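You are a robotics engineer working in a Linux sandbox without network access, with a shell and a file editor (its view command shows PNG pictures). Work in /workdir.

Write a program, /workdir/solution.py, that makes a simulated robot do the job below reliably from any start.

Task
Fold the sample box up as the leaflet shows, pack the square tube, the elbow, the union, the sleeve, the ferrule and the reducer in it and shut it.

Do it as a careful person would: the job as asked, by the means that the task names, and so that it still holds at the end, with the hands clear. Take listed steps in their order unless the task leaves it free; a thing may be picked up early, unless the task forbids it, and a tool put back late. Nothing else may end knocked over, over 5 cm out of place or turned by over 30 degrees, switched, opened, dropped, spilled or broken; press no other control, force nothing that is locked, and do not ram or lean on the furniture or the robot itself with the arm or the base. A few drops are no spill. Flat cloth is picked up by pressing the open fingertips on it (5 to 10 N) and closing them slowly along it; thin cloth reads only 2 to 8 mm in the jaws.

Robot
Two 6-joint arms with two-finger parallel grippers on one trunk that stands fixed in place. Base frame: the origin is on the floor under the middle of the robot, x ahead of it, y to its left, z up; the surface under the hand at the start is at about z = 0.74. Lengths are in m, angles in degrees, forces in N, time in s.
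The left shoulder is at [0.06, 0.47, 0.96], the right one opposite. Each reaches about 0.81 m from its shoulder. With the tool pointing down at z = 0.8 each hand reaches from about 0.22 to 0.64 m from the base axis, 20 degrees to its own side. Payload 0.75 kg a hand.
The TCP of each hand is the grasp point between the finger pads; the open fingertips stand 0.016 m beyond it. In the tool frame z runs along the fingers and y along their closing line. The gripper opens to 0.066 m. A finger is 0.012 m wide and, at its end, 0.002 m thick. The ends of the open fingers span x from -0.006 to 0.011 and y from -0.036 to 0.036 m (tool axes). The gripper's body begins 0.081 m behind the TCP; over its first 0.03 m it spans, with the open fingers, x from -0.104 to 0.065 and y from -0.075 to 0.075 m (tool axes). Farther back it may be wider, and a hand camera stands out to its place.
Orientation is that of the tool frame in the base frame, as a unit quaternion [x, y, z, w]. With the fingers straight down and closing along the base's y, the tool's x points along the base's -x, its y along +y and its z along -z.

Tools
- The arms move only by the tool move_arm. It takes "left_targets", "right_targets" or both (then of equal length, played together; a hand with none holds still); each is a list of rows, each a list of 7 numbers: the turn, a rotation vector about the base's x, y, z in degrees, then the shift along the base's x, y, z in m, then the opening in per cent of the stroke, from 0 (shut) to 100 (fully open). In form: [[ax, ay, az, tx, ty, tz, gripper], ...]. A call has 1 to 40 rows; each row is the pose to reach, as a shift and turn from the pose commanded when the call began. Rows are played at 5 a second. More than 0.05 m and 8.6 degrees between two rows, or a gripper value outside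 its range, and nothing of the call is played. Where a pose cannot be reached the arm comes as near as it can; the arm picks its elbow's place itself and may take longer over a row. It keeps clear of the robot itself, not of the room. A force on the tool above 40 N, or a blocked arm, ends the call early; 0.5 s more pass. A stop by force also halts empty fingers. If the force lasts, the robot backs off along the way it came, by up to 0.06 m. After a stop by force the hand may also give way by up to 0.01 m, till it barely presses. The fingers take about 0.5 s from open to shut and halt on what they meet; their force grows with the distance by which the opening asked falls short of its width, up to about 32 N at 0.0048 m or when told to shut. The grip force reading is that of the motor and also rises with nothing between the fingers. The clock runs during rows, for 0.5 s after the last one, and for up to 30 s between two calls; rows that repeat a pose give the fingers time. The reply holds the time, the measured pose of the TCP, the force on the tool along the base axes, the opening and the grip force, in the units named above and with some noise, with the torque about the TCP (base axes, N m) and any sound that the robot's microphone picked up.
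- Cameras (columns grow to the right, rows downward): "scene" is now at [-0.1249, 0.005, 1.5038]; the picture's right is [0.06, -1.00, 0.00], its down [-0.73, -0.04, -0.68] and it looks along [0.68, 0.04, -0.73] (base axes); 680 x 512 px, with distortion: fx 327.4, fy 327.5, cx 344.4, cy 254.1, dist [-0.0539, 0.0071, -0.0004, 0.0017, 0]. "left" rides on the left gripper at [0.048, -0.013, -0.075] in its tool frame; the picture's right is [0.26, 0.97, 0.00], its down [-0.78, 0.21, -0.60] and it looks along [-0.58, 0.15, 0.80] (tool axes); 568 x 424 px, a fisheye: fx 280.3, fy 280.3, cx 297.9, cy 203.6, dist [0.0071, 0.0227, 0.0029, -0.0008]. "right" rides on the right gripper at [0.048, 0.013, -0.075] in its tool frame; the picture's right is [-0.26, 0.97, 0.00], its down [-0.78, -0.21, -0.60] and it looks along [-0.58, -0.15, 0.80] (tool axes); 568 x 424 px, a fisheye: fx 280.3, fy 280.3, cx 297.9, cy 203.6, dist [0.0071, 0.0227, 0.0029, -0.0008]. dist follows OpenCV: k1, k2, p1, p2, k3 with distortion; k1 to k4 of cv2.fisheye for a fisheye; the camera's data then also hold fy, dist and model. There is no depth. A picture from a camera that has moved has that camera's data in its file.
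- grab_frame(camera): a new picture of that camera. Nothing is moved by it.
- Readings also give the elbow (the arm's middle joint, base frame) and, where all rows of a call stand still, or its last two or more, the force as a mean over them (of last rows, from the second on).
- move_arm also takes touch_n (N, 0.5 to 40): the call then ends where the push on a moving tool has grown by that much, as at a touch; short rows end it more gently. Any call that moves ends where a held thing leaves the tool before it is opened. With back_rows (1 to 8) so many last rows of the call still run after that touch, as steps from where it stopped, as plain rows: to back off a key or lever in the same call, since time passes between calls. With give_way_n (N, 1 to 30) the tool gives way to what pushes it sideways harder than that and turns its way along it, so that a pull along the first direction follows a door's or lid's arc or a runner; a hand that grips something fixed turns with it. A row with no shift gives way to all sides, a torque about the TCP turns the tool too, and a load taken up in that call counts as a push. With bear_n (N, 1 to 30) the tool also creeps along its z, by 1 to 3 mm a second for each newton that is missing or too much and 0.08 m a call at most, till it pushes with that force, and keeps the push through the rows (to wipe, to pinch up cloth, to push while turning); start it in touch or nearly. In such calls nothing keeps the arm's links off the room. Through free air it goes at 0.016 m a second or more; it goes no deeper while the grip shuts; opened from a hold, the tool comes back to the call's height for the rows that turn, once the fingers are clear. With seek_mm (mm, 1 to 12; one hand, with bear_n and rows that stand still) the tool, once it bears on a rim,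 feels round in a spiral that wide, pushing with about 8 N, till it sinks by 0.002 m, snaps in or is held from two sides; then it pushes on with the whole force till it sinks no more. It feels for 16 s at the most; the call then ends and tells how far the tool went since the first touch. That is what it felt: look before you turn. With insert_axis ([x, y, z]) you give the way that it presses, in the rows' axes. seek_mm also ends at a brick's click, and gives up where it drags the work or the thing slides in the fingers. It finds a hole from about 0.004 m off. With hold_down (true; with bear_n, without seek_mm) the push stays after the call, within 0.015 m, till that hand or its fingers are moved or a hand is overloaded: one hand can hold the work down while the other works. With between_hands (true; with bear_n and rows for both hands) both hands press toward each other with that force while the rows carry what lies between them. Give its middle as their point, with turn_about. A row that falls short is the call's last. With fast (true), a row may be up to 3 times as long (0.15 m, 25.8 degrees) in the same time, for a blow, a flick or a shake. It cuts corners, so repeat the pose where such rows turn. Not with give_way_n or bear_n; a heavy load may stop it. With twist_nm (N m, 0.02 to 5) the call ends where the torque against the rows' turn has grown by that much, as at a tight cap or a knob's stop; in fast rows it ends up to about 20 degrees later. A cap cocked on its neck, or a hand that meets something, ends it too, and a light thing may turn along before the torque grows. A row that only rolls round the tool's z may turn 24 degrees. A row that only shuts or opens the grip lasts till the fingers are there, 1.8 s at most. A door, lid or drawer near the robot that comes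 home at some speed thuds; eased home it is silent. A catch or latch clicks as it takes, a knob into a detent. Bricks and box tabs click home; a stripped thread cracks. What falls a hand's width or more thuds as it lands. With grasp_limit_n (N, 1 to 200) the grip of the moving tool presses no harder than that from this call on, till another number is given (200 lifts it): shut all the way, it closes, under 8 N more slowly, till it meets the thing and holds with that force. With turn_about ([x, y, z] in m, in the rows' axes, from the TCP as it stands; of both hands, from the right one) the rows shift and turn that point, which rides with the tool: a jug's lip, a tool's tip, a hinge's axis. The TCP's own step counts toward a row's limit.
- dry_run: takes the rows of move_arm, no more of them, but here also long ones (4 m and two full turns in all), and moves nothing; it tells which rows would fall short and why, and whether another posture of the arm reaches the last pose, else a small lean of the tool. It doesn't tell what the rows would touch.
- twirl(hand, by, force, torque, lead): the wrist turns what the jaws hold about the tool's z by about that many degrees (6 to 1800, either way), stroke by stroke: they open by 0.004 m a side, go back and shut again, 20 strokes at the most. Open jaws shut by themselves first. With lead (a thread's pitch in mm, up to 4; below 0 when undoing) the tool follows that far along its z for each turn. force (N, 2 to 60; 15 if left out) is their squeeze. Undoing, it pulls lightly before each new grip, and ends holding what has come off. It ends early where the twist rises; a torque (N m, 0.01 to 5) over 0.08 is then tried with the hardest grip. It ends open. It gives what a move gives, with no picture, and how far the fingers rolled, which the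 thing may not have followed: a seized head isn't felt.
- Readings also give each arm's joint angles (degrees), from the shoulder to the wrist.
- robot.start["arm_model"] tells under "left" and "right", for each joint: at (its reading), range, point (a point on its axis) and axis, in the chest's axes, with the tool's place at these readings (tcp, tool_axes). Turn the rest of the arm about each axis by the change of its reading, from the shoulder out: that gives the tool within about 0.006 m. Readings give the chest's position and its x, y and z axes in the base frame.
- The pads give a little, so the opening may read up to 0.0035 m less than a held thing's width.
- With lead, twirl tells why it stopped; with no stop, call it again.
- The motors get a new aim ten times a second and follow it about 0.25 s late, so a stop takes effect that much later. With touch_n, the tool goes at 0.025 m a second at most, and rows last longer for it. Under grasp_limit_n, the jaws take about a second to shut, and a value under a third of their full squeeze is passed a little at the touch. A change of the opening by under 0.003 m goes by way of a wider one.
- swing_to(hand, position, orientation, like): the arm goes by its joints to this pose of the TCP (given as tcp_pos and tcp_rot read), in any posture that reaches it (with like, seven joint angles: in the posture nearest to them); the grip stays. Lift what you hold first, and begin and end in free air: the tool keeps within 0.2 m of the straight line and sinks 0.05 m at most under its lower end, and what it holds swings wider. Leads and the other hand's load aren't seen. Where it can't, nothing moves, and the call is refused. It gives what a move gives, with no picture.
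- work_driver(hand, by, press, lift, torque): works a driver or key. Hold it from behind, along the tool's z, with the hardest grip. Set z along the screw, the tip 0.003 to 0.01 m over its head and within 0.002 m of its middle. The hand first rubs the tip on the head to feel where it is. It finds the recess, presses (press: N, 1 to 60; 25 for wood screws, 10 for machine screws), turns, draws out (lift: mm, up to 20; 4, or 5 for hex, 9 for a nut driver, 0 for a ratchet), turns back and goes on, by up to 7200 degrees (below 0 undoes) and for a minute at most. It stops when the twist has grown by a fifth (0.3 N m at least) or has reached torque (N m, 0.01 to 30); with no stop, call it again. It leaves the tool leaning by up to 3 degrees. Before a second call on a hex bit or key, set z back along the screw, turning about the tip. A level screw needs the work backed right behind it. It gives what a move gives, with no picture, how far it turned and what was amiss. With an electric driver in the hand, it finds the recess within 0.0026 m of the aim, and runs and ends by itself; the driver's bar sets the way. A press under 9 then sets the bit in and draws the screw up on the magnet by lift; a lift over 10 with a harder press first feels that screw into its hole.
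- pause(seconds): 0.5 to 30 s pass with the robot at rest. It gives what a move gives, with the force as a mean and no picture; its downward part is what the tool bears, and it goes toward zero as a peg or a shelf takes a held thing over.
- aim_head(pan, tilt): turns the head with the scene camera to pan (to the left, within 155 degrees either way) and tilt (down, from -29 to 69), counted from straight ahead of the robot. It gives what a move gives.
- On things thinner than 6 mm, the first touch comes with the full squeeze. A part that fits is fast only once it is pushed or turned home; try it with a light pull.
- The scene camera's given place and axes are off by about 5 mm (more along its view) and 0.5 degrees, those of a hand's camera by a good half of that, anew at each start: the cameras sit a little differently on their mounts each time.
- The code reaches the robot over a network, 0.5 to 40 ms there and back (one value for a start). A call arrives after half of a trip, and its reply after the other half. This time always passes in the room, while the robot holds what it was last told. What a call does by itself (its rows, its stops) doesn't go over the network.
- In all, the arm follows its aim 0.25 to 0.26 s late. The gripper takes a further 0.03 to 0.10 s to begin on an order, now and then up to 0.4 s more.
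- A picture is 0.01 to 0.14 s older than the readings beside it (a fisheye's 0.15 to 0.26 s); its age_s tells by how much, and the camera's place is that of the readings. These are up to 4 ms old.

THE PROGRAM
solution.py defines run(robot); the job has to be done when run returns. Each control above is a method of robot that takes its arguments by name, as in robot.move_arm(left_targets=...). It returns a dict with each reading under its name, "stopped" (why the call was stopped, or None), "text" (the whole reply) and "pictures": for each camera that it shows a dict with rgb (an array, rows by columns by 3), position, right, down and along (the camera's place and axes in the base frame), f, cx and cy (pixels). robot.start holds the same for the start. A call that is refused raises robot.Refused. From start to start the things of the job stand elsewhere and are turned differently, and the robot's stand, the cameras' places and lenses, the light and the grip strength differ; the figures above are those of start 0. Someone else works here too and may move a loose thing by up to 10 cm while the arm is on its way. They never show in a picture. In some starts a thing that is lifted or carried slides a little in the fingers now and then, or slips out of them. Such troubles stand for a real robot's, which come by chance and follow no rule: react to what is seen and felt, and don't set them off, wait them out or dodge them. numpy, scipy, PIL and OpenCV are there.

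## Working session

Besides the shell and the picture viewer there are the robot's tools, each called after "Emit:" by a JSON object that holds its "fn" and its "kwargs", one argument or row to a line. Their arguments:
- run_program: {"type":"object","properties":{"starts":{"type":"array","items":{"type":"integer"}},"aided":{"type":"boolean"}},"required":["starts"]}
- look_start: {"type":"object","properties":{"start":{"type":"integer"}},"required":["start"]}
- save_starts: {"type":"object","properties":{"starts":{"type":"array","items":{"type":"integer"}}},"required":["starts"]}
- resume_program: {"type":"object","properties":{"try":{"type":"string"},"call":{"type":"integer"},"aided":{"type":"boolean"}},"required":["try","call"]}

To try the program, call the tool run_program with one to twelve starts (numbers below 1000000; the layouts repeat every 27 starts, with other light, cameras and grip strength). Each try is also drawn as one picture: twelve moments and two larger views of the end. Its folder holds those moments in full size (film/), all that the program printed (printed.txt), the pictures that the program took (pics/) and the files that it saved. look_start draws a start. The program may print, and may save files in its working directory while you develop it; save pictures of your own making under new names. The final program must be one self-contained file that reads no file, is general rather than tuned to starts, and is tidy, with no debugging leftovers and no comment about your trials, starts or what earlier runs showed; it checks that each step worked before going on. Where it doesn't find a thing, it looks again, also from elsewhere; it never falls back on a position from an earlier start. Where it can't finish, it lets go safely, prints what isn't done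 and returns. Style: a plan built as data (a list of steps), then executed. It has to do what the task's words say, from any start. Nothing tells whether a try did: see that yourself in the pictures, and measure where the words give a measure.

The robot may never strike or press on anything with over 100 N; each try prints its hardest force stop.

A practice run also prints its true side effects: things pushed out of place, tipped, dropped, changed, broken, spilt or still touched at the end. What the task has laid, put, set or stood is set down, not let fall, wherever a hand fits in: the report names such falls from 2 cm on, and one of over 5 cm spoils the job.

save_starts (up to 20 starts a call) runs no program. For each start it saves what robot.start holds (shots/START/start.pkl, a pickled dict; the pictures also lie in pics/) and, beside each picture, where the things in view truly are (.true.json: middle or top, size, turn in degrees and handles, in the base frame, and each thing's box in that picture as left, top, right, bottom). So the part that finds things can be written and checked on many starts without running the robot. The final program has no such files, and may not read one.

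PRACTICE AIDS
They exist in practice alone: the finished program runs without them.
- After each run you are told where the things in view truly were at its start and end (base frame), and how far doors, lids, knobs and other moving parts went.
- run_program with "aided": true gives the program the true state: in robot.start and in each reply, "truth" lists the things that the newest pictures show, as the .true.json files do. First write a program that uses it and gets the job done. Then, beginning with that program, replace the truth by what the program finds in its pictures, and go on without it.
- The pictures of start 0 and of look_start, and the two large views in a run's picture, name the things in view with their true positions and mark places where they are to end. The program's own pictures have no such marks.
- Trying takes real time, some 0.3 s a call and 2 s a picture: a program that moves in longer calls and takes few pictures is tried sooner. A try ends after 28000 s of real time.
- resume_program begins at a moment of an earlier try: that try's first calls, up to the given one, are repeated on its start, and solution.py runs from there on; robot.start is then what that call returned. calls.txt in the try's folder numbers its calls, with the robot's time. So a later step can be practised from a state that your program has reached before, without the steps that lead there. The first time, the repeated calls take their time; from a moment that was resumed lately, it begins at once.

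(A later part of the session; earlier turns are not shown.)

```bash
cd /workdir && cat src/h_pack.py src/y_plan.py src/z_run.py; cat exp/full.py
```

```text
# ---------------------------------------------------------------- moving the parts

# Where each part fits into the tray with room for the fingers: x and y from its middle, and the turn.
SLOTS = {"square tube": (-0.047, 0.02, 42), "elbow": (0.01, 0.015, 51), "union": (0.058, 0.019, 0),
         "sleeve": (0.01, -0.028, -86), "ferrule": (0.058, -0.03, 90), "reducer": (-0.046, -0.033, 90)}
CARRY = 0.085


def spread(xs, ys, yaws):
    """Poses on the table at every combination of x, y and turn."""
    poses = np.array([turn(Z, yaw) for yaw in yaws])[None, None].repeat(len(xs), 0).repeat(len(ys), 1)
    poses[..., 0, 3], poses[..., 1, 3], poses[..., 2, 3] = np.array(xs)[:, None, None], np.array(ys)[:, None], TABLE
    return poses.reshape(-1, 4, 4)


def strain(arm, tools):
    """What speaks against these tool poses: a turned wrist, a stretched or cramped arm, the robot's own base."""
    wrist = (tools[:, :3, 3] - 0.2 * tools[:, :3, 2] - arm.shoulder)[:, :2]
    roll = np.abs(wrap(bearing(-tools[:, :2, 0].T) - bearing(wrist.T)))
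    reach = np.linalg.norm(wrist, axis=1)
    nearest = (tools[:, 0, :3] @ hand_blocks(STROKE).reshape(-1, 3).T).min(1) + tools[:, 0, 3]
    return roll / 180 + 500 * np.maximum(reach - 0.572, 0) + 100 * ((roll > 160) | (reach > 0.59) | (reach < 0.17) | (nearest < 0.195))


class Packer(Job):
    """Finds the parts and moves them, out of the way or into the box."""

    def __init__(self, robot):
        super().__init__(robot)
        self.parts, self.held = {}, None

    def survey(self):
        """Finds all the parts with the head camera. For those that it misses, the hands look from above."""
        self.park()
        sights = search_table(self.rig.look("scene"), KINDS, self.table)
        for x, y in ((self.box.pose[0, 3], 0), (0.4, 0.4), (0.58, 0.35), (0.52, 0.12)):
            for arm in self.rig.arms.values():
                if len(best_sights(sights)) < len(KINDS):
                    self.overlook(arm, np.array([x, y * arm.sign or self.box.pose[1, 3], TABLE]))
                    sights += search_table(self.rig.look(arm.side), KINDS, self.table)
        found = best_sights(sights)
        self.parts |= found
        self.surveyed(sights)
        if len(found) < len(KINDS):
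            raise Trouble("not found: " + ", ".join(name for name in KINDS if name not in found))

    def overlook(self, arm, place):
        """Takes a hand high over a place, where its camera looks down on it."""
        pose = frame(place + Z * 0.13, leaning(bearing(place - arm.shoulder), max(least_lean(arm, place), 15)))
        self.travel(arm, self.lifted(arm, pose, STROKE, 0.09), STROKE)
        self.rig.move(arm, [Way(arm.goal)])

    def in_box(self, name):
        return (np.abs(apply(inverse(self.box.pose), self.parts[name][:3, 3])[:2]) < (0.088, 0.062)).all()

    def in_the_way(self, points):
        """Which sets of points lie where the hands work, or where the flat box passes on its way there."""
        first = self.square(0.38, 0.1)
        passed = [corners + 0.01 * Z for share in np.linspace(0, 1, 12)
                  for corners in Box(blend(self.box.pose, first, share), self.box.angles).corners().values()]
        x, y = points[..., 0], points[..., 1] * self.front.sign
        return ((x < 0.61) & (y > -0.36) & (y < 0.32)).any(-1) | (Ground(passed).room(points * (1, 1, 0) + Z * TABLE) < 0.025)

    def clear(self):
        """Sets those parts aside that are in the way of the folding, the ones that lie farthest out first."""
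        for name in sorted(KINDS, key=lambda name: -abs(self.parts[name][1, 3])):
            if self.in_the_way(apply(self.parts[name], KINDS[name].points)):
                self.set_aside(name)

    def plan_move(self, name, places, costs, holds):
        """The cheapest way to move a part to one of some places: the arm, its grip, the part's turn in it and the place."""
        kind, pose = KINDS[name], self.parts[name]
        ground = Ground([piece for other, at in self.parts.items() if other != name for piece in KINDS[other].pieces(at)]
                        + list(self.box.corners().values()))
        skews = (0, -15, 15, -30, 30) if kind.period and len(holds) > 3 else (0,)
        turns = [(yaw, skew) for yaw in range(0, 360, kind.period or 15) for skew in skews]
        picks = np.array([pose @ turn(Z, yaw + skew) for yaw, skew in turns])

        def judge(arm, poses, hold, points, wanted):
            cost = strain(arm, poses @ hold)
            near = poses[cost < 100]
            room = ground.room(points @ near[:, :3, :3].transpose(0, 2, 1) + near[:, None, :3, 3])
            cost[cost < 100] += 1000 * np.maximum(wanted - room, 0) + 15 * (room == 0)
            return cost

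        best = (100, None)
        for lean, tilt in holds:
            for yaw in range(0, kind.period or 180, 180):
                hold = fingertip_at(Z * kind.height, rot(Z * np.radians(yaw)) @ rot(X * np.radians(tilt)) @ leaning(0, lean), None, 0)
                for arm in self.rig.arms.values():
                    taking = (judge(arm, picks, hold, apply(hold, hand_skin(kind.opening(0.02))), 0.006)
                              + np.abs(turns)[:, 1] / 4 + lean / 4 + abs(tilt))
                    if taking.min() + costs.min() < best[0]:
                        leaving = costs + judge(arm, places, hold, np.vstack([kind.points[::2], apply(hold, hand_skin(kind.opening(0.008)))]), 0.005)
                        if taking.min() + leaving.min() < best[0]:
                            best = (taking.min() + leaving.min(), (arm, hold, turns[taking.argmin()], places[leaving.argmin()]))
        return best[1]

    def sight(self, arm, name, distance):
        """Measures a part with the camera of the hand that is over it. Tells how far it lies from where it was thought to."""
        kind, before = KINDS[name], self.parts[name]
        picture = self.rig.look(arm.side)
        score, pose = refine_part(picture, kind, before, distance)
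        self.sighted(name, picture, score, pose, before)
        if score < SURE:
            raise Trouble(f"the {name} is not where it should be")
        change = bearing((inverse(before) @ pose)[:3, 0])
        change = (change + kind.period / 2) % kind.period - kind.period / 2 if kind.period else 0
        self.parts[name] = frame(pose[:3, 3], (before @ turn(Z, change))[:3, :3])
        return apart(before, self.parts[name])

    def move_part(self, name, places, costs, holds):
        """Takes a close look at a part, grips it and sets it down in the best of some places. Tells whether it can."""
        rig, kind = self.rig, KINDS[name]
        for _ in range(3):
            move = self.plan_move(name, places, costs, holds)
            if move is None:
                return False
            arm, hold, turned, place = move
            self.travel(arm, raised(self.parts[name] @ turn(Z, sum(turned)) @ hold, 0.055), STROKE, 0.06)
            distance, angle = self.sight(arm, name, 0.05)
            if distance < 0.012 and angle < 15:
                break
        grip, gap = self.parts[name] @ turn(Z, sum(turned)) @ hold, STROKE if turned[1] else kind.opening(0.02)
        rig.move(arm, [Way(raised(grip, 0.035), gap), Way(grip, gap)], 0.05)
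        self.held = name, arm, grip
        rig.move(arm, [Way(grip, kind.width + 0.004), Way(grip, 0)], rest=3)
        self.check_hold()
        above = raised(place @ hold, CARRY - 0.01)
        self.travel(arm, above, 0, CARRY, self.round_lid(grip, above))
        self.check_hold()
        self.set_down(place @ hold)
        self.parts[name] = place
        self.sight(arm, name, 0.02)
        return True

    def check_hold(self):
        name, arm, _ = self.held
        self.say(f"gap {arm.gap * 1000:.1f}")
        if arm.gap < 0.008:
            self.held = None
            raise Trouble(f"the {name} is not in the fingers")

    def set_down(self, pose):
        name, arm, _ = self.held
        self.rig.move(arm, [Way(raised(pose, 0.001))], 0.06, rest=2)
        self.rig.move(arm, [Way(arm.goal, min(max(arm.gap, KINDS[name].width) + 0.008, STROKE))], rest=3)
        self.held = None
        self.rig.move(arm, [Way(raised(pose, CARRY - 0.01))], 0.08, rest=2)

    def let_go(self):
        """Puts a part that is in the fingers back where it was taken, and frees both hands from the box."""
        if self.held and self.held[1].gap > 0.008:
            _, arm, grip = self.held
            self.travel(arm, raised(grip, 0.05), 0, CARRY)
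            self.set_down(grip)
        self.held = None
        self.release()

    def round_lid(self, first, last):
        """Stops that lead a loaded hand round the far side of the raised lid."""
        if self.box.angles["back"] < 12 or apply(inverse(self.box.pose), first[:3, 3])[1] < 0.1 or apply(inverse(self.box.pose), last[:3, 3])[1] > 0.1:
            return []
        stops = [self.at(0.19, 0.3, CARRY), self.at(0.18, 0.1, CARRY)]
        return [frame(stop, last[:3, :3]) for stop in stops]

    def set_aside(self, name):
        """Moves a part to a free place beside the box, within easy reach."""
        near, (low, high) = self.parts[name][:3, 3], self.table[:, 1]
        places = spread(np.arange(max(0.3, self.table[0, 0] + 0.06), 0.6, 0.02), np.arange(low + 0.055, high - 0.055, 0.02), range(0, 360, 30))
        places = places[(np.abs(places[:, 1, 3]) < 0.56) & (places[:, 1, 3] * near[1] > 0)]
        places = places[~self.in_the_way(1.2 * KINDS[name].points[::4] @ places[:, :3, :3].transpose(0, 2, 1) + places[:, None, :3, 3])]
        others = np.array([pose[:3, 3] for other, pose in self.parts.items() if other != name])
        costs = 200 * np.maximum(0.1 - cdist(places[:, :3, 3], others).min(1), 0) + 5 * np.linalg.norm(places[:, :3, 3] - near, axis=1)
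        if not len(places) or not self.move_part(name, places, costs, [(lean, tilt) for tilt in (0, -8, 8) for lean in range(0, 46, 9)]):
            raise Trouble(f"the {name} cannot be set aside")

    def pack(self, name):
        """Sets a part into the tray, as near to its slot as there is room. One that lies too far off is fetched nearer first."""
        x, y, yaw = SLOTS[name]
        steps = np.arange(-40, 41) * 0.004
        places = spread(x + steps[np.abs(x + steps) < 0.072], y + steps[np.abs(y + steps) < 0.045], yaw + np.arange(0, 360, 15))
        outline = KINDS[name].points[:, :2] @ places[:, :2, :2].transpose(0, 2, 1) + places[:, None, :2, 3]
        places = places[(np.abs(outline) < (0.087, 0.057)).all((1, 2))]
        costs = (400 * np.hypot(places[:, 0, 3] - x, places[:, 1, 3] - y)
                 + np.abs(wrap((bearing(places[:, :2, 0].T) - yaw) * (1 if name == "elbow" else 2))) / 40)
        places = frame(self.box.pose[:3, 3] - Z * (TABLE - CARD / 2)) @ turn(Z, bearing(self.toward(1, 0))) @ places
        for _ in range(2):
            if self.in_box(name) or self.move_part(name, places, costs, [(0, 0), (7, 0), (14, 0)]):
                return
            self.set_aside(name)
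        raise Trouble(f"the {name} cannot be set into the box")


# ---------------------------------------------------------------- the plan

class Step:
    """One step of the plan: the action with its arguments, where the box has to lie for it, and how it leaves the creases.

    The first of folds is checked against the pictures to within slack degrees. Panels that come in pairs are on the
    side that the action's first argument gives.
    """

    def __init__(self, title, action, *arguments, place=None, folds=(), slack=15):
        self.title, self.action, self.arguments, self.place, self.folds, self.slack = title, action, arguments, place, dict(folds), slack

    def made(self, job):
        """Measures the creases and tells whether they are as this step should leave them."""
        folds = {job.named(name, *self.arguments[:1] or [0]): angle for name, angle in self.folds.items()}
        job.track(folds)
        name = next(iter(folds))
        return abs(job.box.angles[name] - folds[name]) < self.slack

    def attempt(self, job, again):
        if again and job.box:
            job.let_go()
            job.stand_by(job.front, job.rear)
            if self.folds and self.made(job):
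                return
            if not self.folds:
                job.track()
                job.survey()
        if self.place:
            job.slide(*self.place)
        self.action(job, *self.arguments)
        if self.folds and not self.made(job):
            raise Trouble("the fold is not as it should be")


FAR, NEAR, FRONT, BACK = 1, -1, -1, 1
SIDE = {"side": 85, "front ear": -25, "back ear": -25}
PLAN = [
    Step("measure the flat box", Job.calibrate),
    Step("find the parts", Packer.survey),
    Step("make room for folding", Packer.clear),
    Step("stand the far side wall up", Job.fold_side, FAR, place=(0.38, 0.1), folds=SIDE),
    Step("stand the near side wall up", Job.fold_side, NEAR, place=(0.413, 0, 0.179, -0.052), folds=SIDE),
    Step("fold the far front ear in", Job.fold_ear, FAR, FRONT, place=(0.405, 0.02), folds={"front ear": 90}, slack=20),
    Step("fold the near front ear in", Job.fold_ear, NEAR, FRONT, folds={"front ear": 90}, slack=20),
    Step("fold the far back ear in", Job.fold_ear, FAR, BACK, folds={"back ear": 90}, slack=20),
    Step("fold the near back ear in", Job.fold_ear, NEAR, BACK, folds={"back ear": 90}, slack=20),
    Step("crease the inner wall", Job.crease_inner, folds={"top": 75}, slack=20),
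    Step("roll the front wall over the ears", Job.roll_front, folds={"front": 90, "top": 90, "inner": 90}, slack=8),
    Step("stand the far wing up", Job.fold_wing, FAR, place=(0.39, 0.075), folds={"wing": 94}),
    Step("stand the near wing up", Job.fold_wing, NEAR, place=(0.402, 0.11, 0.168, 0.228), folds={"wing": 94}),
    Step("crease the lid's flap", Job.fold_flap, place=(0.41, 0.1, 0, 0.228), folds={"flap": 58}, slack=20),
    Step("stand the back wall up", Job.raise_back, place=(0.35, 0, 0.07), folds={"back": 32, "lid": 6}),
    Step("find the parts again", Packer.survey),
    *(Step(f"pack the {name}", Packer.pack, name) for name in KINDS),
    Step("shut the lid", Job.shut_lid, folds={"lid": 92, "back": 89, "flap": 88}, slack=7),
]
TRIES = 4


def carry_out(job, step):
    """Tells whether a step was done within some tries."""
    for attempt in range(TRIES):
        try:
            step.attempt(job, again=attempt > 0)
            return True
        except (Trouble, job.rig.robot.Refused) as trouble:
            print(f"{step.title}: {trouble}")
    return False


def run(robot):
    job = Packer(robot)
    for index, step in enumerate(PLAN):
        if not carry_out(job, step):
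            print("Not done:", "; ".join(step.title for step in PLAN[index:]))
            break
    carry_out(job, Step("let go", Packer.let_go))
    carry_out(job, Step("take the hands away", Job.park))

def run(robot):
    spy=Spy(robot); job=Packer(spy); watch(job.rig)
    go(job,tries=2)
```

```bash
cd /workdir && cat src/f_parts.py src/f_track.py tools/dev.py
```

```text
# ---------------------------------------------------------------- the parts

def ring(centre, axis, radius, corners=24, phase=0.0):
    """The corners of a regular polygon round an axis that is level or upright."""
    first = X if abs(axis[2]) > 0.9 else np.cross(Z, axis)
    angles = np.radians(phase + np.arange(corners) * 360 / corners)[:, None]
    return np.add(centre, radius * (first * np.cos(angles) + np.cross(axis, first) * np.sin(angles)))


def turned(*profile):
    """The rings of an upright round part, from pairs of height and radius."""
    return [ring(Z * height, Z, radius) for height, radius in profile]


def bent_pipe(bend, socket):
    stations = [(-45, -socket), (-45, -socket / 2), *((angle, 0) for angle in range(-45, 46, 15)), (45, socket / 2), (45, socket)]
    return [ring(bend * (Y + heading(angle - 90)) + heading(angle) * more + Z * 0.012, heading(angle), 0.0115, 16)
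            for angle, more in stations]


class Kind:
    """A kind of part. Its frame lies on the table under the place to grip it, with y along the jaws' closing line.

    rings are cross sections that span its shape; after a turn by period it looks the same (0 if it is round).
    The jaws meet its width with the fingertips at height. Each colour of its palette is given like PLAIN's.
    It shows the colour of its mark on each of the marked sets of rings.
    """

    def __init__(self, rings, period, width, height, palette, mark=None, marked=()):
        self.rings, self.period, self.width, self.height, self.palette = rings, period, width, height, palette
        self.points, self.mark, self.marked = np.vstack(rings), mark or palette[0], marked

    def pieces(self, pose):
        """The part as convex pieces, each given by its corners."""
        return [apply(pose, np.vstack(pair)) for pair in zip(self.rings, self.rings[1:])]

    def opening(self, spare):
        return min(self.width + spare, STROKE)

    def yaws(self, step):
        return np.arange(0, self.period or 1, step)


def square(x):
    return ring((x, 0, 0.01), X, 0.0141, 4, 45)


# Colours against the table's: log red/green, log green/blue, log brightness, and how far each may stray.
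PLAIN = [((0, 0, -0.08), (0.05, 0.06, 0.22)), ((0.18, 0.23, -0.15), (0.05, 0.06, 0.4))]
SURE = 0.62
BORE = ((0.03, 0.05, -2.3), (0.2, 0.25, 0.8))
KINDS = {
    "square tube": Kind([square(x) for x in np.linspace(-0.04, 0.04, 17)], 180, 0.02, 0.005,
                        [((0.85, 0.05, -0.7), (0.38, 0.14, 0.7)), ((0, -0.03, 0.25), (0.06, 0.06, 0.3)), ((0, -0.04, -0.6), (0.06, 0.06, 0.35))],
                        None, [np.vstack([square(x), square(x * 0.88)]) for x in (-0.04, 0.04)]),
    "elbow": Kind(bent_pipe(0.027, 0.017), 360, 0.023, 0.004, [((0.5, 0.38, -0.55), (0.14, 0.14, 0.6))]),
    "union": Kind([ring((x, 0, 0.015), X, *((0.0173, 6) if abs(x) < 0.0075 else (0.0105, 16)))
                   for x in (-0.022, -0.015, -0.008, -0.007, 0, 0.007, 0.008, 0.015, 0.022)], 180, 0.034, 0.006,
                  [((0.02, 0.21, -0.5), (0.05, 0.08, 0.6)), ((0, 0.05, 0.45), (0.05, 0.08, 0.2))]),
    "sleeve": Kind(turned((0, 0.0165), (0.01, 0.0165), (0.02, 0.0165)), 0, 0.033, 0.005,
                   [((0.18, 0.45, -0.75), (0.07, 0.15, 0.4)), ((0.1, 0.25, -1.8), (0.1, 0.15, 0.6))]),
    "ferrule": Kind(turned((0, 0.0252), (0.003, 0.0252), (0.0075, 0.0127), (0.0215, 0.0127)), 0, 0.0254, 0.01,
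                    [((0, -0.03, -0.6), (0.05, 0.06, 0.3))], BORE, turned((0.0215, 0.008))),
    "reducer": Kind(turned((0, 0.0212), (0.006, 0.0212), (0.015, 0.0173), (0.024, 0.0134), (0.03, 0.0134)), 0, 0.042, 0.002,
                    [((0, -0.03, -1.4), (0.06, 0.09, 0.3)), ((0, 0, -2.3), (0.15, 0.2, 0.7))]),
}


def find_table(picture):
    """The corners of the table's top as far as the arms work on it: the near right one and the far left one."""
    def edge(first, way, length, beside, otherwise):
        steps = np.arange(0, length, 0.004)
        places = np.array([*first, TABLE]) + steps[:, None] * way + np.linspace(-1, 1, 61)[:, None, None] * beside
        light = picture.sample(picture.light, picture.project(places))
        drops = np.flatnonzero(np.median(light[:, :-2] - light[:, 2:], 0) > 0.12)
        return np.abs(first @ way[:2] + steps[drops[0] + 1]) if len(drops) else otherwise

    return np.array([(edge((0.36, 0), -X, 0.16, 0.5 * Y, 0.22), -edge((0.45, -0.45), -Y, 0.33, 0.12 * X, 0.6)),
                     (0.8, edge((0.45, 0.45), Y, 0.33, 0.12 * X, 0.6))])


class TopView:
    """A square of a picture laid out as seen from above, with its colours taken against those of the table."""

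    def __init__(self, picture, centre, half, cell, height=0.01):
        self.eye, self.cell, self.level = picture.pose[:3, 3], cell, TABLE + height
        steps = np.arange(-int(half / cell), int(half / cell) + 1) * cell
        self.places = np.stack(np.broadcast_arrays(centre[0] + steps[:, None], centre[1] + steps, self.level), -1)
        pixels = picture.project(self.places)
        self.colours = np.stack([picture.sample(layer, pixels) for layer in picture.colours], -1).astype(np.float32)
        self.colours[..., 2] -= cv2.resize(median_filter(cv2.resize(self.colours[..., 2], None, fx=cell / 0.01, fy=cell / 0.01), 13),
                                           self.colours.shape[:2])
        self.edges = edge_field(self.colours * np.float32([2, 2, 1]), 0.05)

    def likeness(self, palette):
        return np.max([np.exp(-0.5 * (((self.colours - colour) / stray) ** 2).sum(-1)) for colour, stray in palette], 0)

    def template(self, kind, pose):
        """The part's area less its surroundings, its marks and the edges that it shows."""
        reach = int(0.058 / self.cell)

        def shadow(pieces):
            mask = np.zeros((2 * reach + 1,) * 2, np.uint8)
            for piece in pieces:
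                sight = piece - self.eye
                spots = (self.eye + sight * ((self.level - self.eye[2]) / sight[:, 2:]) - pose[:3, 3]) / self.cell + reach
                cv2.fillConvexPoly(mask, cv2.convexHull(np.round(spots[:, 1::-1] * 16).astype(np.int32)), 1, shift=4)
            return gaussian_filter(mask.astype(np.float32), 0.8)

        area = shadow(kind.pieces(pose))
        rim = gaussian_filter(area, 0.005 / self.cell) * (1 - area)
        marks = shadow([apply(pose, piece) for piece in kind.marked]) if kind.marked else area
        edges = edge_field(area[..., None], 0.3) + (0 if kind.period else edge_field(shadow([apply(pose, kind.rings[-1])])[..., None], 0.3))
        return np.dstack([0.8 * area / area.sum() - 0.6 * rim / rim.sum(), 0.4 * (len(kind.marked) or 1) * (marks / marks.sum() - rim / rim.sum()),
                          0.6 * edges / np.linalg.norm(edges, axis=2).sum()])

    def match(self, kind, yaws, allowed):
        """The score and pose of the best fit of a part, among these turns and the allowed places."""
        image = np.dstack([self.likeness(kind.palette) - self.likeness(PLAIN), self.likeness([kind.mark]), self.edges]).astype(np.float32)
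        middle, best = self.places[len(image) // 2, len(image) // 2] * (1, 1, 0) + Z * TABLE, (-np.inf, None)
        for yaw in yaws:
            template = self.template(kind, frame(middle) @ turn(Z, yaw)).astype(np.float32)
            scores = cv2.matchTemplate(cv2.copyMakeBorder(image, *[len(template) // 2] * 4, cv2.BORDER_REPLICATE), template, cv2.TM_CCORR)
            scores = np.where(allowed, scores, -9)
            spot = np.unravel_index(scores.argmax(), scores.shape)
            if scores[spot] > best[0]:
                best = (scores[spot], frame([*self.places[spot][:2], TABLE]) @ turn(Z, yaw))
        return best

    def within(self, place, distance):
        return np.linalg.norm(self.places[..., :2] - place[:2], axis=2) < distance


def edge_field(image, soft):
    """Strength (up to 1) and doubled direction of the edges in an image of several layers."""
    down, right = np.gradient(image, axis=(0, 1))
    return np.stack([(down * down - right * right).sum(-1), 2 * (down * right).sum(-1)], -1) / (
        (down * down + right * right).sum(-1, keepdims=True) + soft ** 2)


def refine_part(picture, kind, pose, distance):
    """Fits a part closely within some distance of a pose. Gives the score and the pose."""
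    fine = 0.0008 if picture.fisheye else 0.0015
    for cell, span, yaws in ((0.002, distance, kind.yaws(15)), (fine, 0.008, np.linspace(-12, 12, 9) if kind.period else [0])):
        view = TopView(picture, pose[:3, 3], span + 0.07, cell)
        score, pose = view.match(kind, np.add(yaws, bearing(pose[:3, 0])), view.within(pose[:3, 3], span))
    return score, pose


def search_table(picture, names, table):
    """Looks for parts all over the table. Gives what it sees as score, pose and name."""
    sights = []
    for view in (TopView(picture, (0.5, y), 0.4, 0.003) for y in (-0.36, 0.36)):
        for name in names:
            allowed = ((view.places[..., :2] > table[0] + 0.008) & (view.places[..., :2] < table[1] - 0.008)).all(2)
            for _ in range(2):
                score, pose = view.match(KINDS[name], KINDS[name].yaws(30), allowed)
                allowed = allowed & ~view.within(pose[:3, 3], 0.04)
                if score > 0.25:
                    sights.append((*refine_part(picture, KINDS[name], pose, 0.012), name))
    return sights


def best_sights(sights):
    """The pose of each part that was seen for sure, no two of them in one place."""
    found = {}
    for score, pose, name in sorted(sights, key=lambda sight: -sight[0]):
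        if score > SURE and name not in found and all(apart(pose, other)[0] > 0.028 for other in found.values()):
            found[name] = pose
    return found


class Ground:
    """For a few levels over the table, maps of the distance to the nearest thing that is higher than that."""

    LEVELS, CELL, LOW = np.array([0.003, 0.01, 0.018, 0.026, 0.034]), 0.002, np.array([0.0, -0.8])

    def __init__(self, pieces):
        heights = np.zeros((500, 800), np.float32)
        for piece in sorted(pieces, key=lambda piece: piece[:, 2].max()):
            outline = cv2.convexHull(np.round((piece[:, :2] - self.LOW)[:, ::-1] / self.CELL * 16).astype(np.int32))
            cv2.fillConvexPoly(heights, outline, float(piece[:, 2].max() - TABLE), shift=4)
        self.maps = np.array([cv2.distanceTransform(np.uint8(heights <= level), cv2.DIST_L2, 5) for level in self.LEVELS])

    def room(self, points):
        """How far each set of points keeps from all that stands here. Points above the box's walls are free."""
        cells = np.clip(np.round((points[..., :2] - self.LOW) / self.CELL).astype(int), 0, np.array(self.maps.shape[1:]) - 1)
        height = points[..., 2] - TABLE
        level = np.maximum(np.searchsorted(self.LEVELS, height - 0.002) - 1, 0)
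        return np.where(height < 0.058, self.maps[level, cells[..., 0], cells[..., 1]] * self.CELL, 1).min(-1)


# ---------------------------------------------------------------- following the box

def fit_box(pictures, box, doubts, spans):
    """Fits the box's place on the table and its creases to pictures, each of which may be a little off.

    doubts gives for each crease how many degrees it may differ from the angle that the box has now.
    Gives the fitted box and, for each of its edge points in view, whether the pictures confirm it.
    """
    creases, guess = list(doubts), box
    box, size = Box(box.pose, box.angles), 6 + len(doubts)
    prior = 1 / np.r_[1e-4, 1e-4, 0.3, 0.05, 0.05, 1e-5, np.radians(list(doubts.values())),
                      np.tile([0.006] * 3 + [0.002] * 3, len(pictures))] ** 2
    errors = np.zeros((len(pictures), 6))
    for span in spans:
        matches = [match_edges(picture, Box(shifted(box.pose, error), box.angles), span * (1 if picture.fisheye else 0.4) + 1)
                   for picture, error in zip(pictures, errors)]
        for _ in range(3):
            state = np.r_[np.zeros(6), np.radians([box.angles[name] - guess.angles[name] for name in creases]), errors.ravel()]
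            information, pull, fits = np.diag(prior), -prior * state, [[False]]
            for index, (picture, match) in enumerate(zip(pictures, matches)):
                if len(match[0]):
                    misfit, slopes = edge_equations(picture, Box(shifted(box.pose, errors[index]), box.angles), match, creases)
                    weight = match[4] / (1 + (misfit / (0.2 * span + 0.3)) ** 2) / (1 + 0.3 * span)
                    columns = np.r_[:size, size + 6 * index + np.arange(6)]
                    slopes = np.hstack([slopes, slopes[:, :6]])
                    information[np.ix_(columns, columns)] += slopes.T @ (slopes * weight[:, None])
                    pull[columns] += slopes.T @ (weight * misfit)
                    fits.append((np.abs(misfit) < 1.5) & (match[4] > 0))
            step = np.linalg.solve(information, pull)
            box.pose = shifted(box.pose, step[:6] * [0, 0, 1, 1, 1, 0])
            box.angles |= {name: box.angles[name] + np.degrees(change) for name, change in zip(creases, step[6:])}
            errors += step[size:].reshape(-1, 6)
    return box, np.concatenate(fits)


def cover(pictures, box):
    """How many square centimetres of card the box's outline covers in the pictures, less what else it covers."""
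    shares, total = np.linspace(0, 0.75, 4)[:, None], 0.0
    rims = [(corners[:, None] + shares * (np.roll(corners, -1, 0) - corners)[:, None]).reshape(-1, 3) for corners in box.corners().values()]
    for picture in pictures:
        brown = picture.brown[::2, ::2]
        mask = np.zeros(brown.shape, np.uint8)
        for rim in np.split(picture.project(np.vstack(rims)), np.cumsum([len(rim) for rim in rims[:-1]])):
            cv2.fillPoly(mask, [np.round(rim * 8).astype(np.int32)], 1, shift=4)
        total += brown[mask > 0].sum() * (200 * apart(picture.pose, box.pose)[0] / picture.focal[0]) ** 2
    return total


def fit_creases(pictures, box, expected, spans):
    """Fits a box some of whose creases should have gone to new angles, but may have stayed or stopped on the way.

    Gives the box that the pictures bear out best and the share of its edges that they confirm.
    """
    old = {name: box.angles[name] for name in expected}
    guesses = [expected, old, {name: (old[name] + angle) / 2 for name, angle in expected.items()}]
    for angles in guesses[:2]:
        for name in [*expected] * min(len(expected), 2):
            angles = max((angles | {name: angle} for angle in (angles[name], *range(-30 * ("ear" in name), 121, 10))),
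                         key=lambda angles: cover(pictures, box.changed(angles)) - abs(angles[name] - expected[name]) / 50)
        guesses.append(angles)
    fits = []
    for index, angles in enumerate(guesses):
        if all(any(abs(angles[name] - earlier[name]) > 12 for name in angles) for earlier in guesses[:index]):
            fitted, confirmed = fit_box(pictures, box.changed(angles), dict.fromkeys(NAMES[1:], 2.0) | dict.fromkeys(angles, 8.0), spans)
            fits.append((cover(pictures, fitted) + 0.25 * confirmed.sum() - 0.4 * (~confirmed).sum() + 3 * (index == 0), fitted, confirmed.mean()))
    return max(fits, key=lambda fit: fit[0])[1:]

# ---- development helpers
import pickle, os, sys, time
from PIL import Image, ImageDraw
np.set_printoptions(precision=1, suppress=True, linewidth=200)
class Spy:
    def __init__(s, robot):
        s.r = robot; s.start = robot.start; s.Refused = robot.Refused; s.n = 0; s.truth = {}; s.log = []; s.pics = []; s.t = 0
    def __getattr__(s, name):
        if name.startswith('__'): raise AttributeError(name)
        def call(**k):
            s.n += 1
            r = getattr(s.r, name)(**k)
            s.t = r.get('time', s.t)
            for t in r.get('truth', []) or []: s.truth[t['name'].replace('sample box ', '')] = dict(t, call=s.n)
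            known = ('stops so far','time','left_','right_','chest','head pan','left joints allow','right joints allow')
            extra = [l for l in r['text'].splitlines() if not l.startswith(known)] if name != 'grab_frame' else []
            new={k:v for k,v in r.items() if k not in s.start and 'joints allow' not in k and 'stop' not in k and k not in ('truth','left_mean force','right_mean force','pictures','heard','taken')}
            if new: print('   new',s.n,str(new)[:200])
            if extra or r['stopped']: print(f'  [{s.n} {name}]', ' '.join(extra).replace('; the commanded pose is now the measured one','').replace('(the readings are from after the stop)','')[:200])
            s.log.append((s.n, name, k, {a: b for a, b in r.items() if a not in ('pictures', 'text')}))
            return r
        return call
    def tr(s):
        b = s.truth.get('sample box', {})
        return f"box {b.get('centre')} {b.get('yaw')} t{b.get('tilt')} " + ' '.join(f"{n}={t['now']:.0f}" for n, t in sorted(s.truth.items()) if 'now' in t and t['call'] >= s.n - 3 and abs(t['now']) > .5)
def save(name, obj, spy):
    rig = obj if isinstance(obj, Rig) else obj.rig
    r = rig.robot; rig.robot = None
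    def plain(o, top=False):
        if isinstance(o, np.ndarray): return o
        if isinstance(o, Arm) and not top: return ('__arm__', o.side)
        if isinstance(o, Rig): return ('__obj__', 'Rig', {k: {s: plain(a, True) for s, a in v.items()} if k == 'arms' else plain(v) for k, v in o.__dict__.items()})
        if type(o).__module__ == Rig.__module__ and not callable(o): return ('__obj__', type(o).__name__, {k: plain(v) for k, v in o.__dict__.items()})
        if isinstance(o, dict): return {k: plain(v) for k, v in o.items()}
        if isinstance(o, list): return [plain(v) for v in o]
        return o
    pickle.dump((plain(obj), spy.n), open(f'{name}.pkl', 'wb')); rig.robot = r
def load(path, spy=None):
    def back(o):
        if isinstance(o, tuple) and len(o) == 3 and isinstance(o[0], str) and o[0] == '__obj__':
            x = object.__new__(globals()[{'Job':'Packer'}.get(o[1],o[1])]); x.__dict__.update({k: back(v) for k, v in o[2].items()}); return x
        if isinstance(o, dict): return {k: back(v) for k, v in o.items()}
        if isinstance(o, list): return [back(v) for v in o]
        return o
    o, n = pickle.load(open(path, 'rb')); o = back(o)
    (o if isinstance(o, Rig) else o.rig).robot = spy
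    for k, v in o.__dict__.items():
        if isinstance(v, tuple) and len(v) == 2 and isinstance(v[0], str) and v[0] == '__arm__': o.__dict__[k] = o.rig.arms[v[1]]
    if spy: spy.n = n
    (o if isinstance(o, Rig) else o.rig).__dict__.setdefault('clicks',0); (o if isinstance(o, Rig) else o.rig).__dict__.setdefault('squeeze',200)
    for a in (o if isinstance(o, Rig) else o.rig).arms.values(): a.__dict__.setdefault('lost',False); a.__dict__.setdefault('aim',a.q)
    if spy and os.path.basename(os.getcwd())!='workdir':
        rig=o if isinstance(o, Rig) else o.rig
        for a in rig.arms.values(): rig.command(a,a.order,a.q)
    return o
def overlay(pic, box, name, crop=None, scale=2):
    im = Image.fromarray(pic.rgb).resize((pic.rgb.shape[1] * scale, pic.rgb.shape[0] * scale), Image.BICUBIC); d = ImageDraw.Draw(im)
    if box is not None:
        m = match_edges(pic, box, 2); fr = np.array(list(box.frames().values()))[m[0]]
        for u, v in (pic.project(np.einsum('nij,nj->ni', fr[:, :3, :3], m[1]) + fr[:, :3, 3]) + .5) * scale - .5: d.ellipse([u - .7, v - .7, u + .7, v + .7], fill=(0, 255, 255))
    if pic.fisheye: im = im.rotate(180)
    elif box is not None:
        u, v = pic.project(apply(box.pose, [0, .04, .03])) * scale; im = im.crop((u - 150 * scale, v - 112 * scale, u + 150 * scale, v + 112 * scale))
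    im.save(name)
def watch(rig):
    from scipy.spatial import cKDTree
    play=Rig.play
    def checked(self,tracks,rest=1,**k):
        for a,rows in tracks.items():
            o=[b for b in self.arms.values() if b is not a][0]; w=[]
            q=np.degrees([r[0]+a.offsets for r in rows])
            P=[apply(a.true_pose(r[0]),hand_points(r[1])) for r in rows]
            if np.abs(q[:,4]).min()<10 or q[:,4].min()<0: w.append(f'q5 {q[:,4].min():.0f}..{q[:,4].max():.0f} q4 {q[:,3].min():.0f}..{q[:,3].max():.0f}')
            if o not in tracks:
                d=self.room(a,rows)
                if d<.012: w.append(f'hands {d:.3f}')
            P=np.vstack(P); d=np.hypot(np.maximum(P[:,0]-.17,0),np.maximum(P[:,2]-.83,0)).min()
            if d<.017: w.append(f'plate {d:.3f}')
            if w and not QUIET: print('   !',self.robot.n+1,a.side,w,[f.name for f in __import__('traceback').extract_stack()[-4:-1]])
        return play(self,tracks,rest,**k)
    Rig.play=checked
def short(n): return n.replace('right ','R').replace('left ','L').replace(' wall','').replace('wall ','').replace('lid ','').replace('front ear','fe').replace('back ear','be')
def mine(n): return short({'+':'right ','-':'left '}.get(n[-1],'')+n.rstrip('+-'))
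def report(job,tag):
    spy=job.rig.robot; b=spy.truth.get('sample box',{}); T=job.box.pose
    tr={short(n):t['now'] for n,t in spy.truth.items() if 'now' in t and t['call']>=spy.n-2}
    s=' '.join(f"{mine(n)} {a:.0f}/{tr[mine(n)]:.0f}" if mine(n) in tr else f"{mine(n)} {a:.0f}" for n,a in job.box.angles.items() if (abs(a)>3 or abs(tr.get(mine(n),0))>3) and (mine(n) not in MUTE or abs(a-tr.get(mine(n),a))>6))
    print(f"{spy.n} {tag}: box {T[0,3]*1000:.0f} {T[1,3]*1000:.0f} {bearing(T[:3,0]):.1f}"+(f" / {b['centre'][0]*1000:.0f} {b['centre'][1]*1000:.0f} {b['yaw']:.0f} t{b['tilt']}" if b else '')+' | '+s)
MUTE=set(); LEAST=[3]
def probe(job,tag,cams=('scene','left','right')):
    for c in cams: job.rig.look(c)
    spy=job.rig.robot; b=spy.truth.get('sample box',{})
    print(f"{spy.n} ~{tag}",*[round(c*1000) for c in b.get('centre',[])[:2]],b.get('yaw'),f"t{b.get('tilt')}",' '.join(f"{short(n)} {t['now']:.{int(LEAST[0]<1)}f}" for n,t in spy.truth.items() if 'now' in t and t['call']>spy.n-len(cams) and abs(t["now"])>LEAST[0] and short(n) not in MUTE),*[f"{a.side[0]} d{((a.pose-a.goal)[:3,3]*1000).round().astype(int).tolist()} F{a.force.round().astype(int).tolist()} g{a.gap*1000:.0f}" for a in job.rig.arms.values() if a.side[0] not in MUTE])
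Job.probe=probe
LOG=[]; QUIET=[1]
def say(job,s): LOG.append(s)
Job.say=say; Job.lifts=LOG
def seen(job,pics,box,share,folds):
    spy=job.rig.robot; tr={short(n):t['now'] for n,t in spy.truth.items() if 'now' in t and t['call']>spy.n-3}
    V=(dict(n=spy.n,pics=[pack_pic(p) for p in pics],guess=(job.box.pose,dict(job.box.angles)),fit=(box.pose,dict(box.angles)),truth={n:tr[mine(n)] for n in box.angles if mine(n) in tr},folds=folds,box=spy.truth.get('sample box'),hands=[(a.pose,a.gap) for a in job.rig.arms.values()]))
    pickle.dump(V,open(f'view{spy.n:03d}.pkl','wb'))
    b=spy.truth.get('sample box'); T=box.pose; s=f'[{spy.n} {share:.2f}'
    if b and b['call']>spy.n-3:
        e=np.hypot(*(T[:2,3]-b['centre'][:2]))*1000; a=wrap(bearing(T[:3,0])-b['yaw'])
        if e>9 or abs(a)>2.5 or b['tilt']>1: s+=f' ERR {e:.0f}mm {a:.0f}deg t{b["tilt"]}'
    m=apart(T,job.box.pose)
    if m[0]>.015 or m[1]>5: s+=f' moved {m[0]*1000:.0f} {m[1]:.0f}'
    for n,a in box.angles.items():
        t=V['truth'].get(n)
        if n in folds or (t is not None and (abs(t-a)>7 and n not in ('top','inner') or abs(t-LAST.get(n,0))>8)): s+=f' {mine(n)} {a:.0f}'+(f'/{t:.0f}' if t is not None else '')
    LAST.update(V['truth']); LOG.append(s+']')
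LAST={}
Job.seen=seen
def perr(job,n,pose):
    t=job.rig.robot.truth.get(n)
    if not t: return ''
    d=true_pose(n,t); per=KINDS[n].period; e=np.hypot(*(d-pose)[:2,3])*1000; a=(bearing((inverse(d)@pose)[:3,0])+per/2)%per-per/2 if per else 0
    return f'e{e:.0f}'+(f'/{a:.0f}' if abs(a)>6 else '')+(f' tilt{t["tilt"]:.0f}' if t['tilt']>8 else '')+(' old' if job.rig.robot.n-t['call']>3 else '')
def surveyed(job,sights):
    f=best_sights(sights); LOG.append(f'<{job.rig.robot.n} '+' '.join(f"{n[:3]} {max([s for s,p,m in sights if m==n and (n not in f or p is f[n])]+[0]):.2f} "+(perr(job,n,f[n]) if n in f else 'MISS') for n in KINDS)+'>')
def sighted(job,n,pic,score,pose,before):
    spy=job.rig.robot; pickle.dump(dict(pic=pack_pic(pic),name=n,pose=pose,before=before,truth=dict(spy.truth),box=(job.box.pose,job.box.angles)),open(f'part{spy.n:03d}.pkl','wb'))
    LOG.append(f'({spy.n} {n[:3]} {score:.2f} d{apart(pose,before)[0]*1000:.0f} {perr(job,n,pose)})')
Job.surveyed=surveyed; Job.sighted=sighted
ATTEMPT=Step.attempt
def go(job,first=0,last=None,tries=4):
    global TRIES; TRIES=tries
    spy=job.rig.robot; att=ATTEMPT
    def attempt(step,job,again):
        try: att(step,job,again)
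        finally: print(PLAN.index(step) if step in PLAN else '',spy.n,' '.join(LOG)); LOG.clear()
    Step.attempt=attempt
    for i in range(first,len(PLAN) if last is None else last):
        if not carry_out(job,PLAN[i]): print('NOT DONE',PLAN[i].title); return False
        save(f's{i}_{spy.n}',job,spy)
    print('DONE t',spy.t); return True

def joints(job,a):
    g=a.solve(a.goal,a.q)[0]; c=a.invert(a.order,a.q)[0]
    print('     q',np.degrees(a.q).round().astype(int).tolist(),'q-goal',np.degrees(a.q-g).round(1).tolist(),'q-cmd',np.degrees(a.q-c).round(1).tolist(),'way',a.way.astype(int).tolist())

def pack_pic(p): return dict(png=cv2.imencode('.png',np.ascontiguousarray(p.rgb))[1].tobytes(),pose=p.pose,focal=p.focal,centre=p.centre,dist=p.dist,fisheye=p.fisheye)

def true_pose(n,t):
    c=np.array(t['centre']); P=frame((c[0],c[1],TABLE))@turn(Z,t['yaw'])
    if n=='elbow': P=P@turn(Z,45)@frame((0,-.0105,0))
    return P
def part_report(job,n):
    t=job.rig.robot.truth[n]; d=inverse(job.parts[n])@true_pose(n,t)
    print('   ',n,'planned',(apply(inverse(job.box.pose),job.parts[n][:3,3])[:2]*1000).round(),round(bearing(job.parts[n][:3,0])),'true-planned',(true_pose(n,t)-job.parts[n])[:2,3]*1000,round(bearing(d[:3,0])) if KINDS[n].period else '','z',t['centre'][2],'tilt',t['tilt'],'age',job.rig.robot.n-t['call'])
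def stepwise(job,every=1,names=('front wall','wall top','inner wall'),cam=None):
    mv=Rig.move; last=['']
    def move(rig,arm,ways,speed=.06,rest=1):
        for i in range(0,len(ways),every):
            mv(rig,arm,ways[i:i+every],speed,rest)
            rig.look(cam or arm.side); t=rig.robot.truth; sg=np.sign(arm.pose[:3,1]@job.toward(0,-1))
            tips=[(apply(inverse(job.box.pose),apply(arm.pose,TIP+Y*s*sg*arm.gap/2))[1:]*1000).round().astype(int).tolist() for s in (1,-1)]
            print(rig.robot.n,*tips,'d',(job.box.pose[:3,:3].T@(arm.pose-arm.goal)[:3,3]*1000)[1:].round().astype(int).tolist(),*[f"{short(n)[0]}{t[n]['now']:.0f}" for n in names if n in t and t[n]['call']==rig.robot.n],'c'*rig.clicks,file=open('steps.txt','a'))
    Rig.move=move
    return lambda: setattr(Rig,'move',mv)
```

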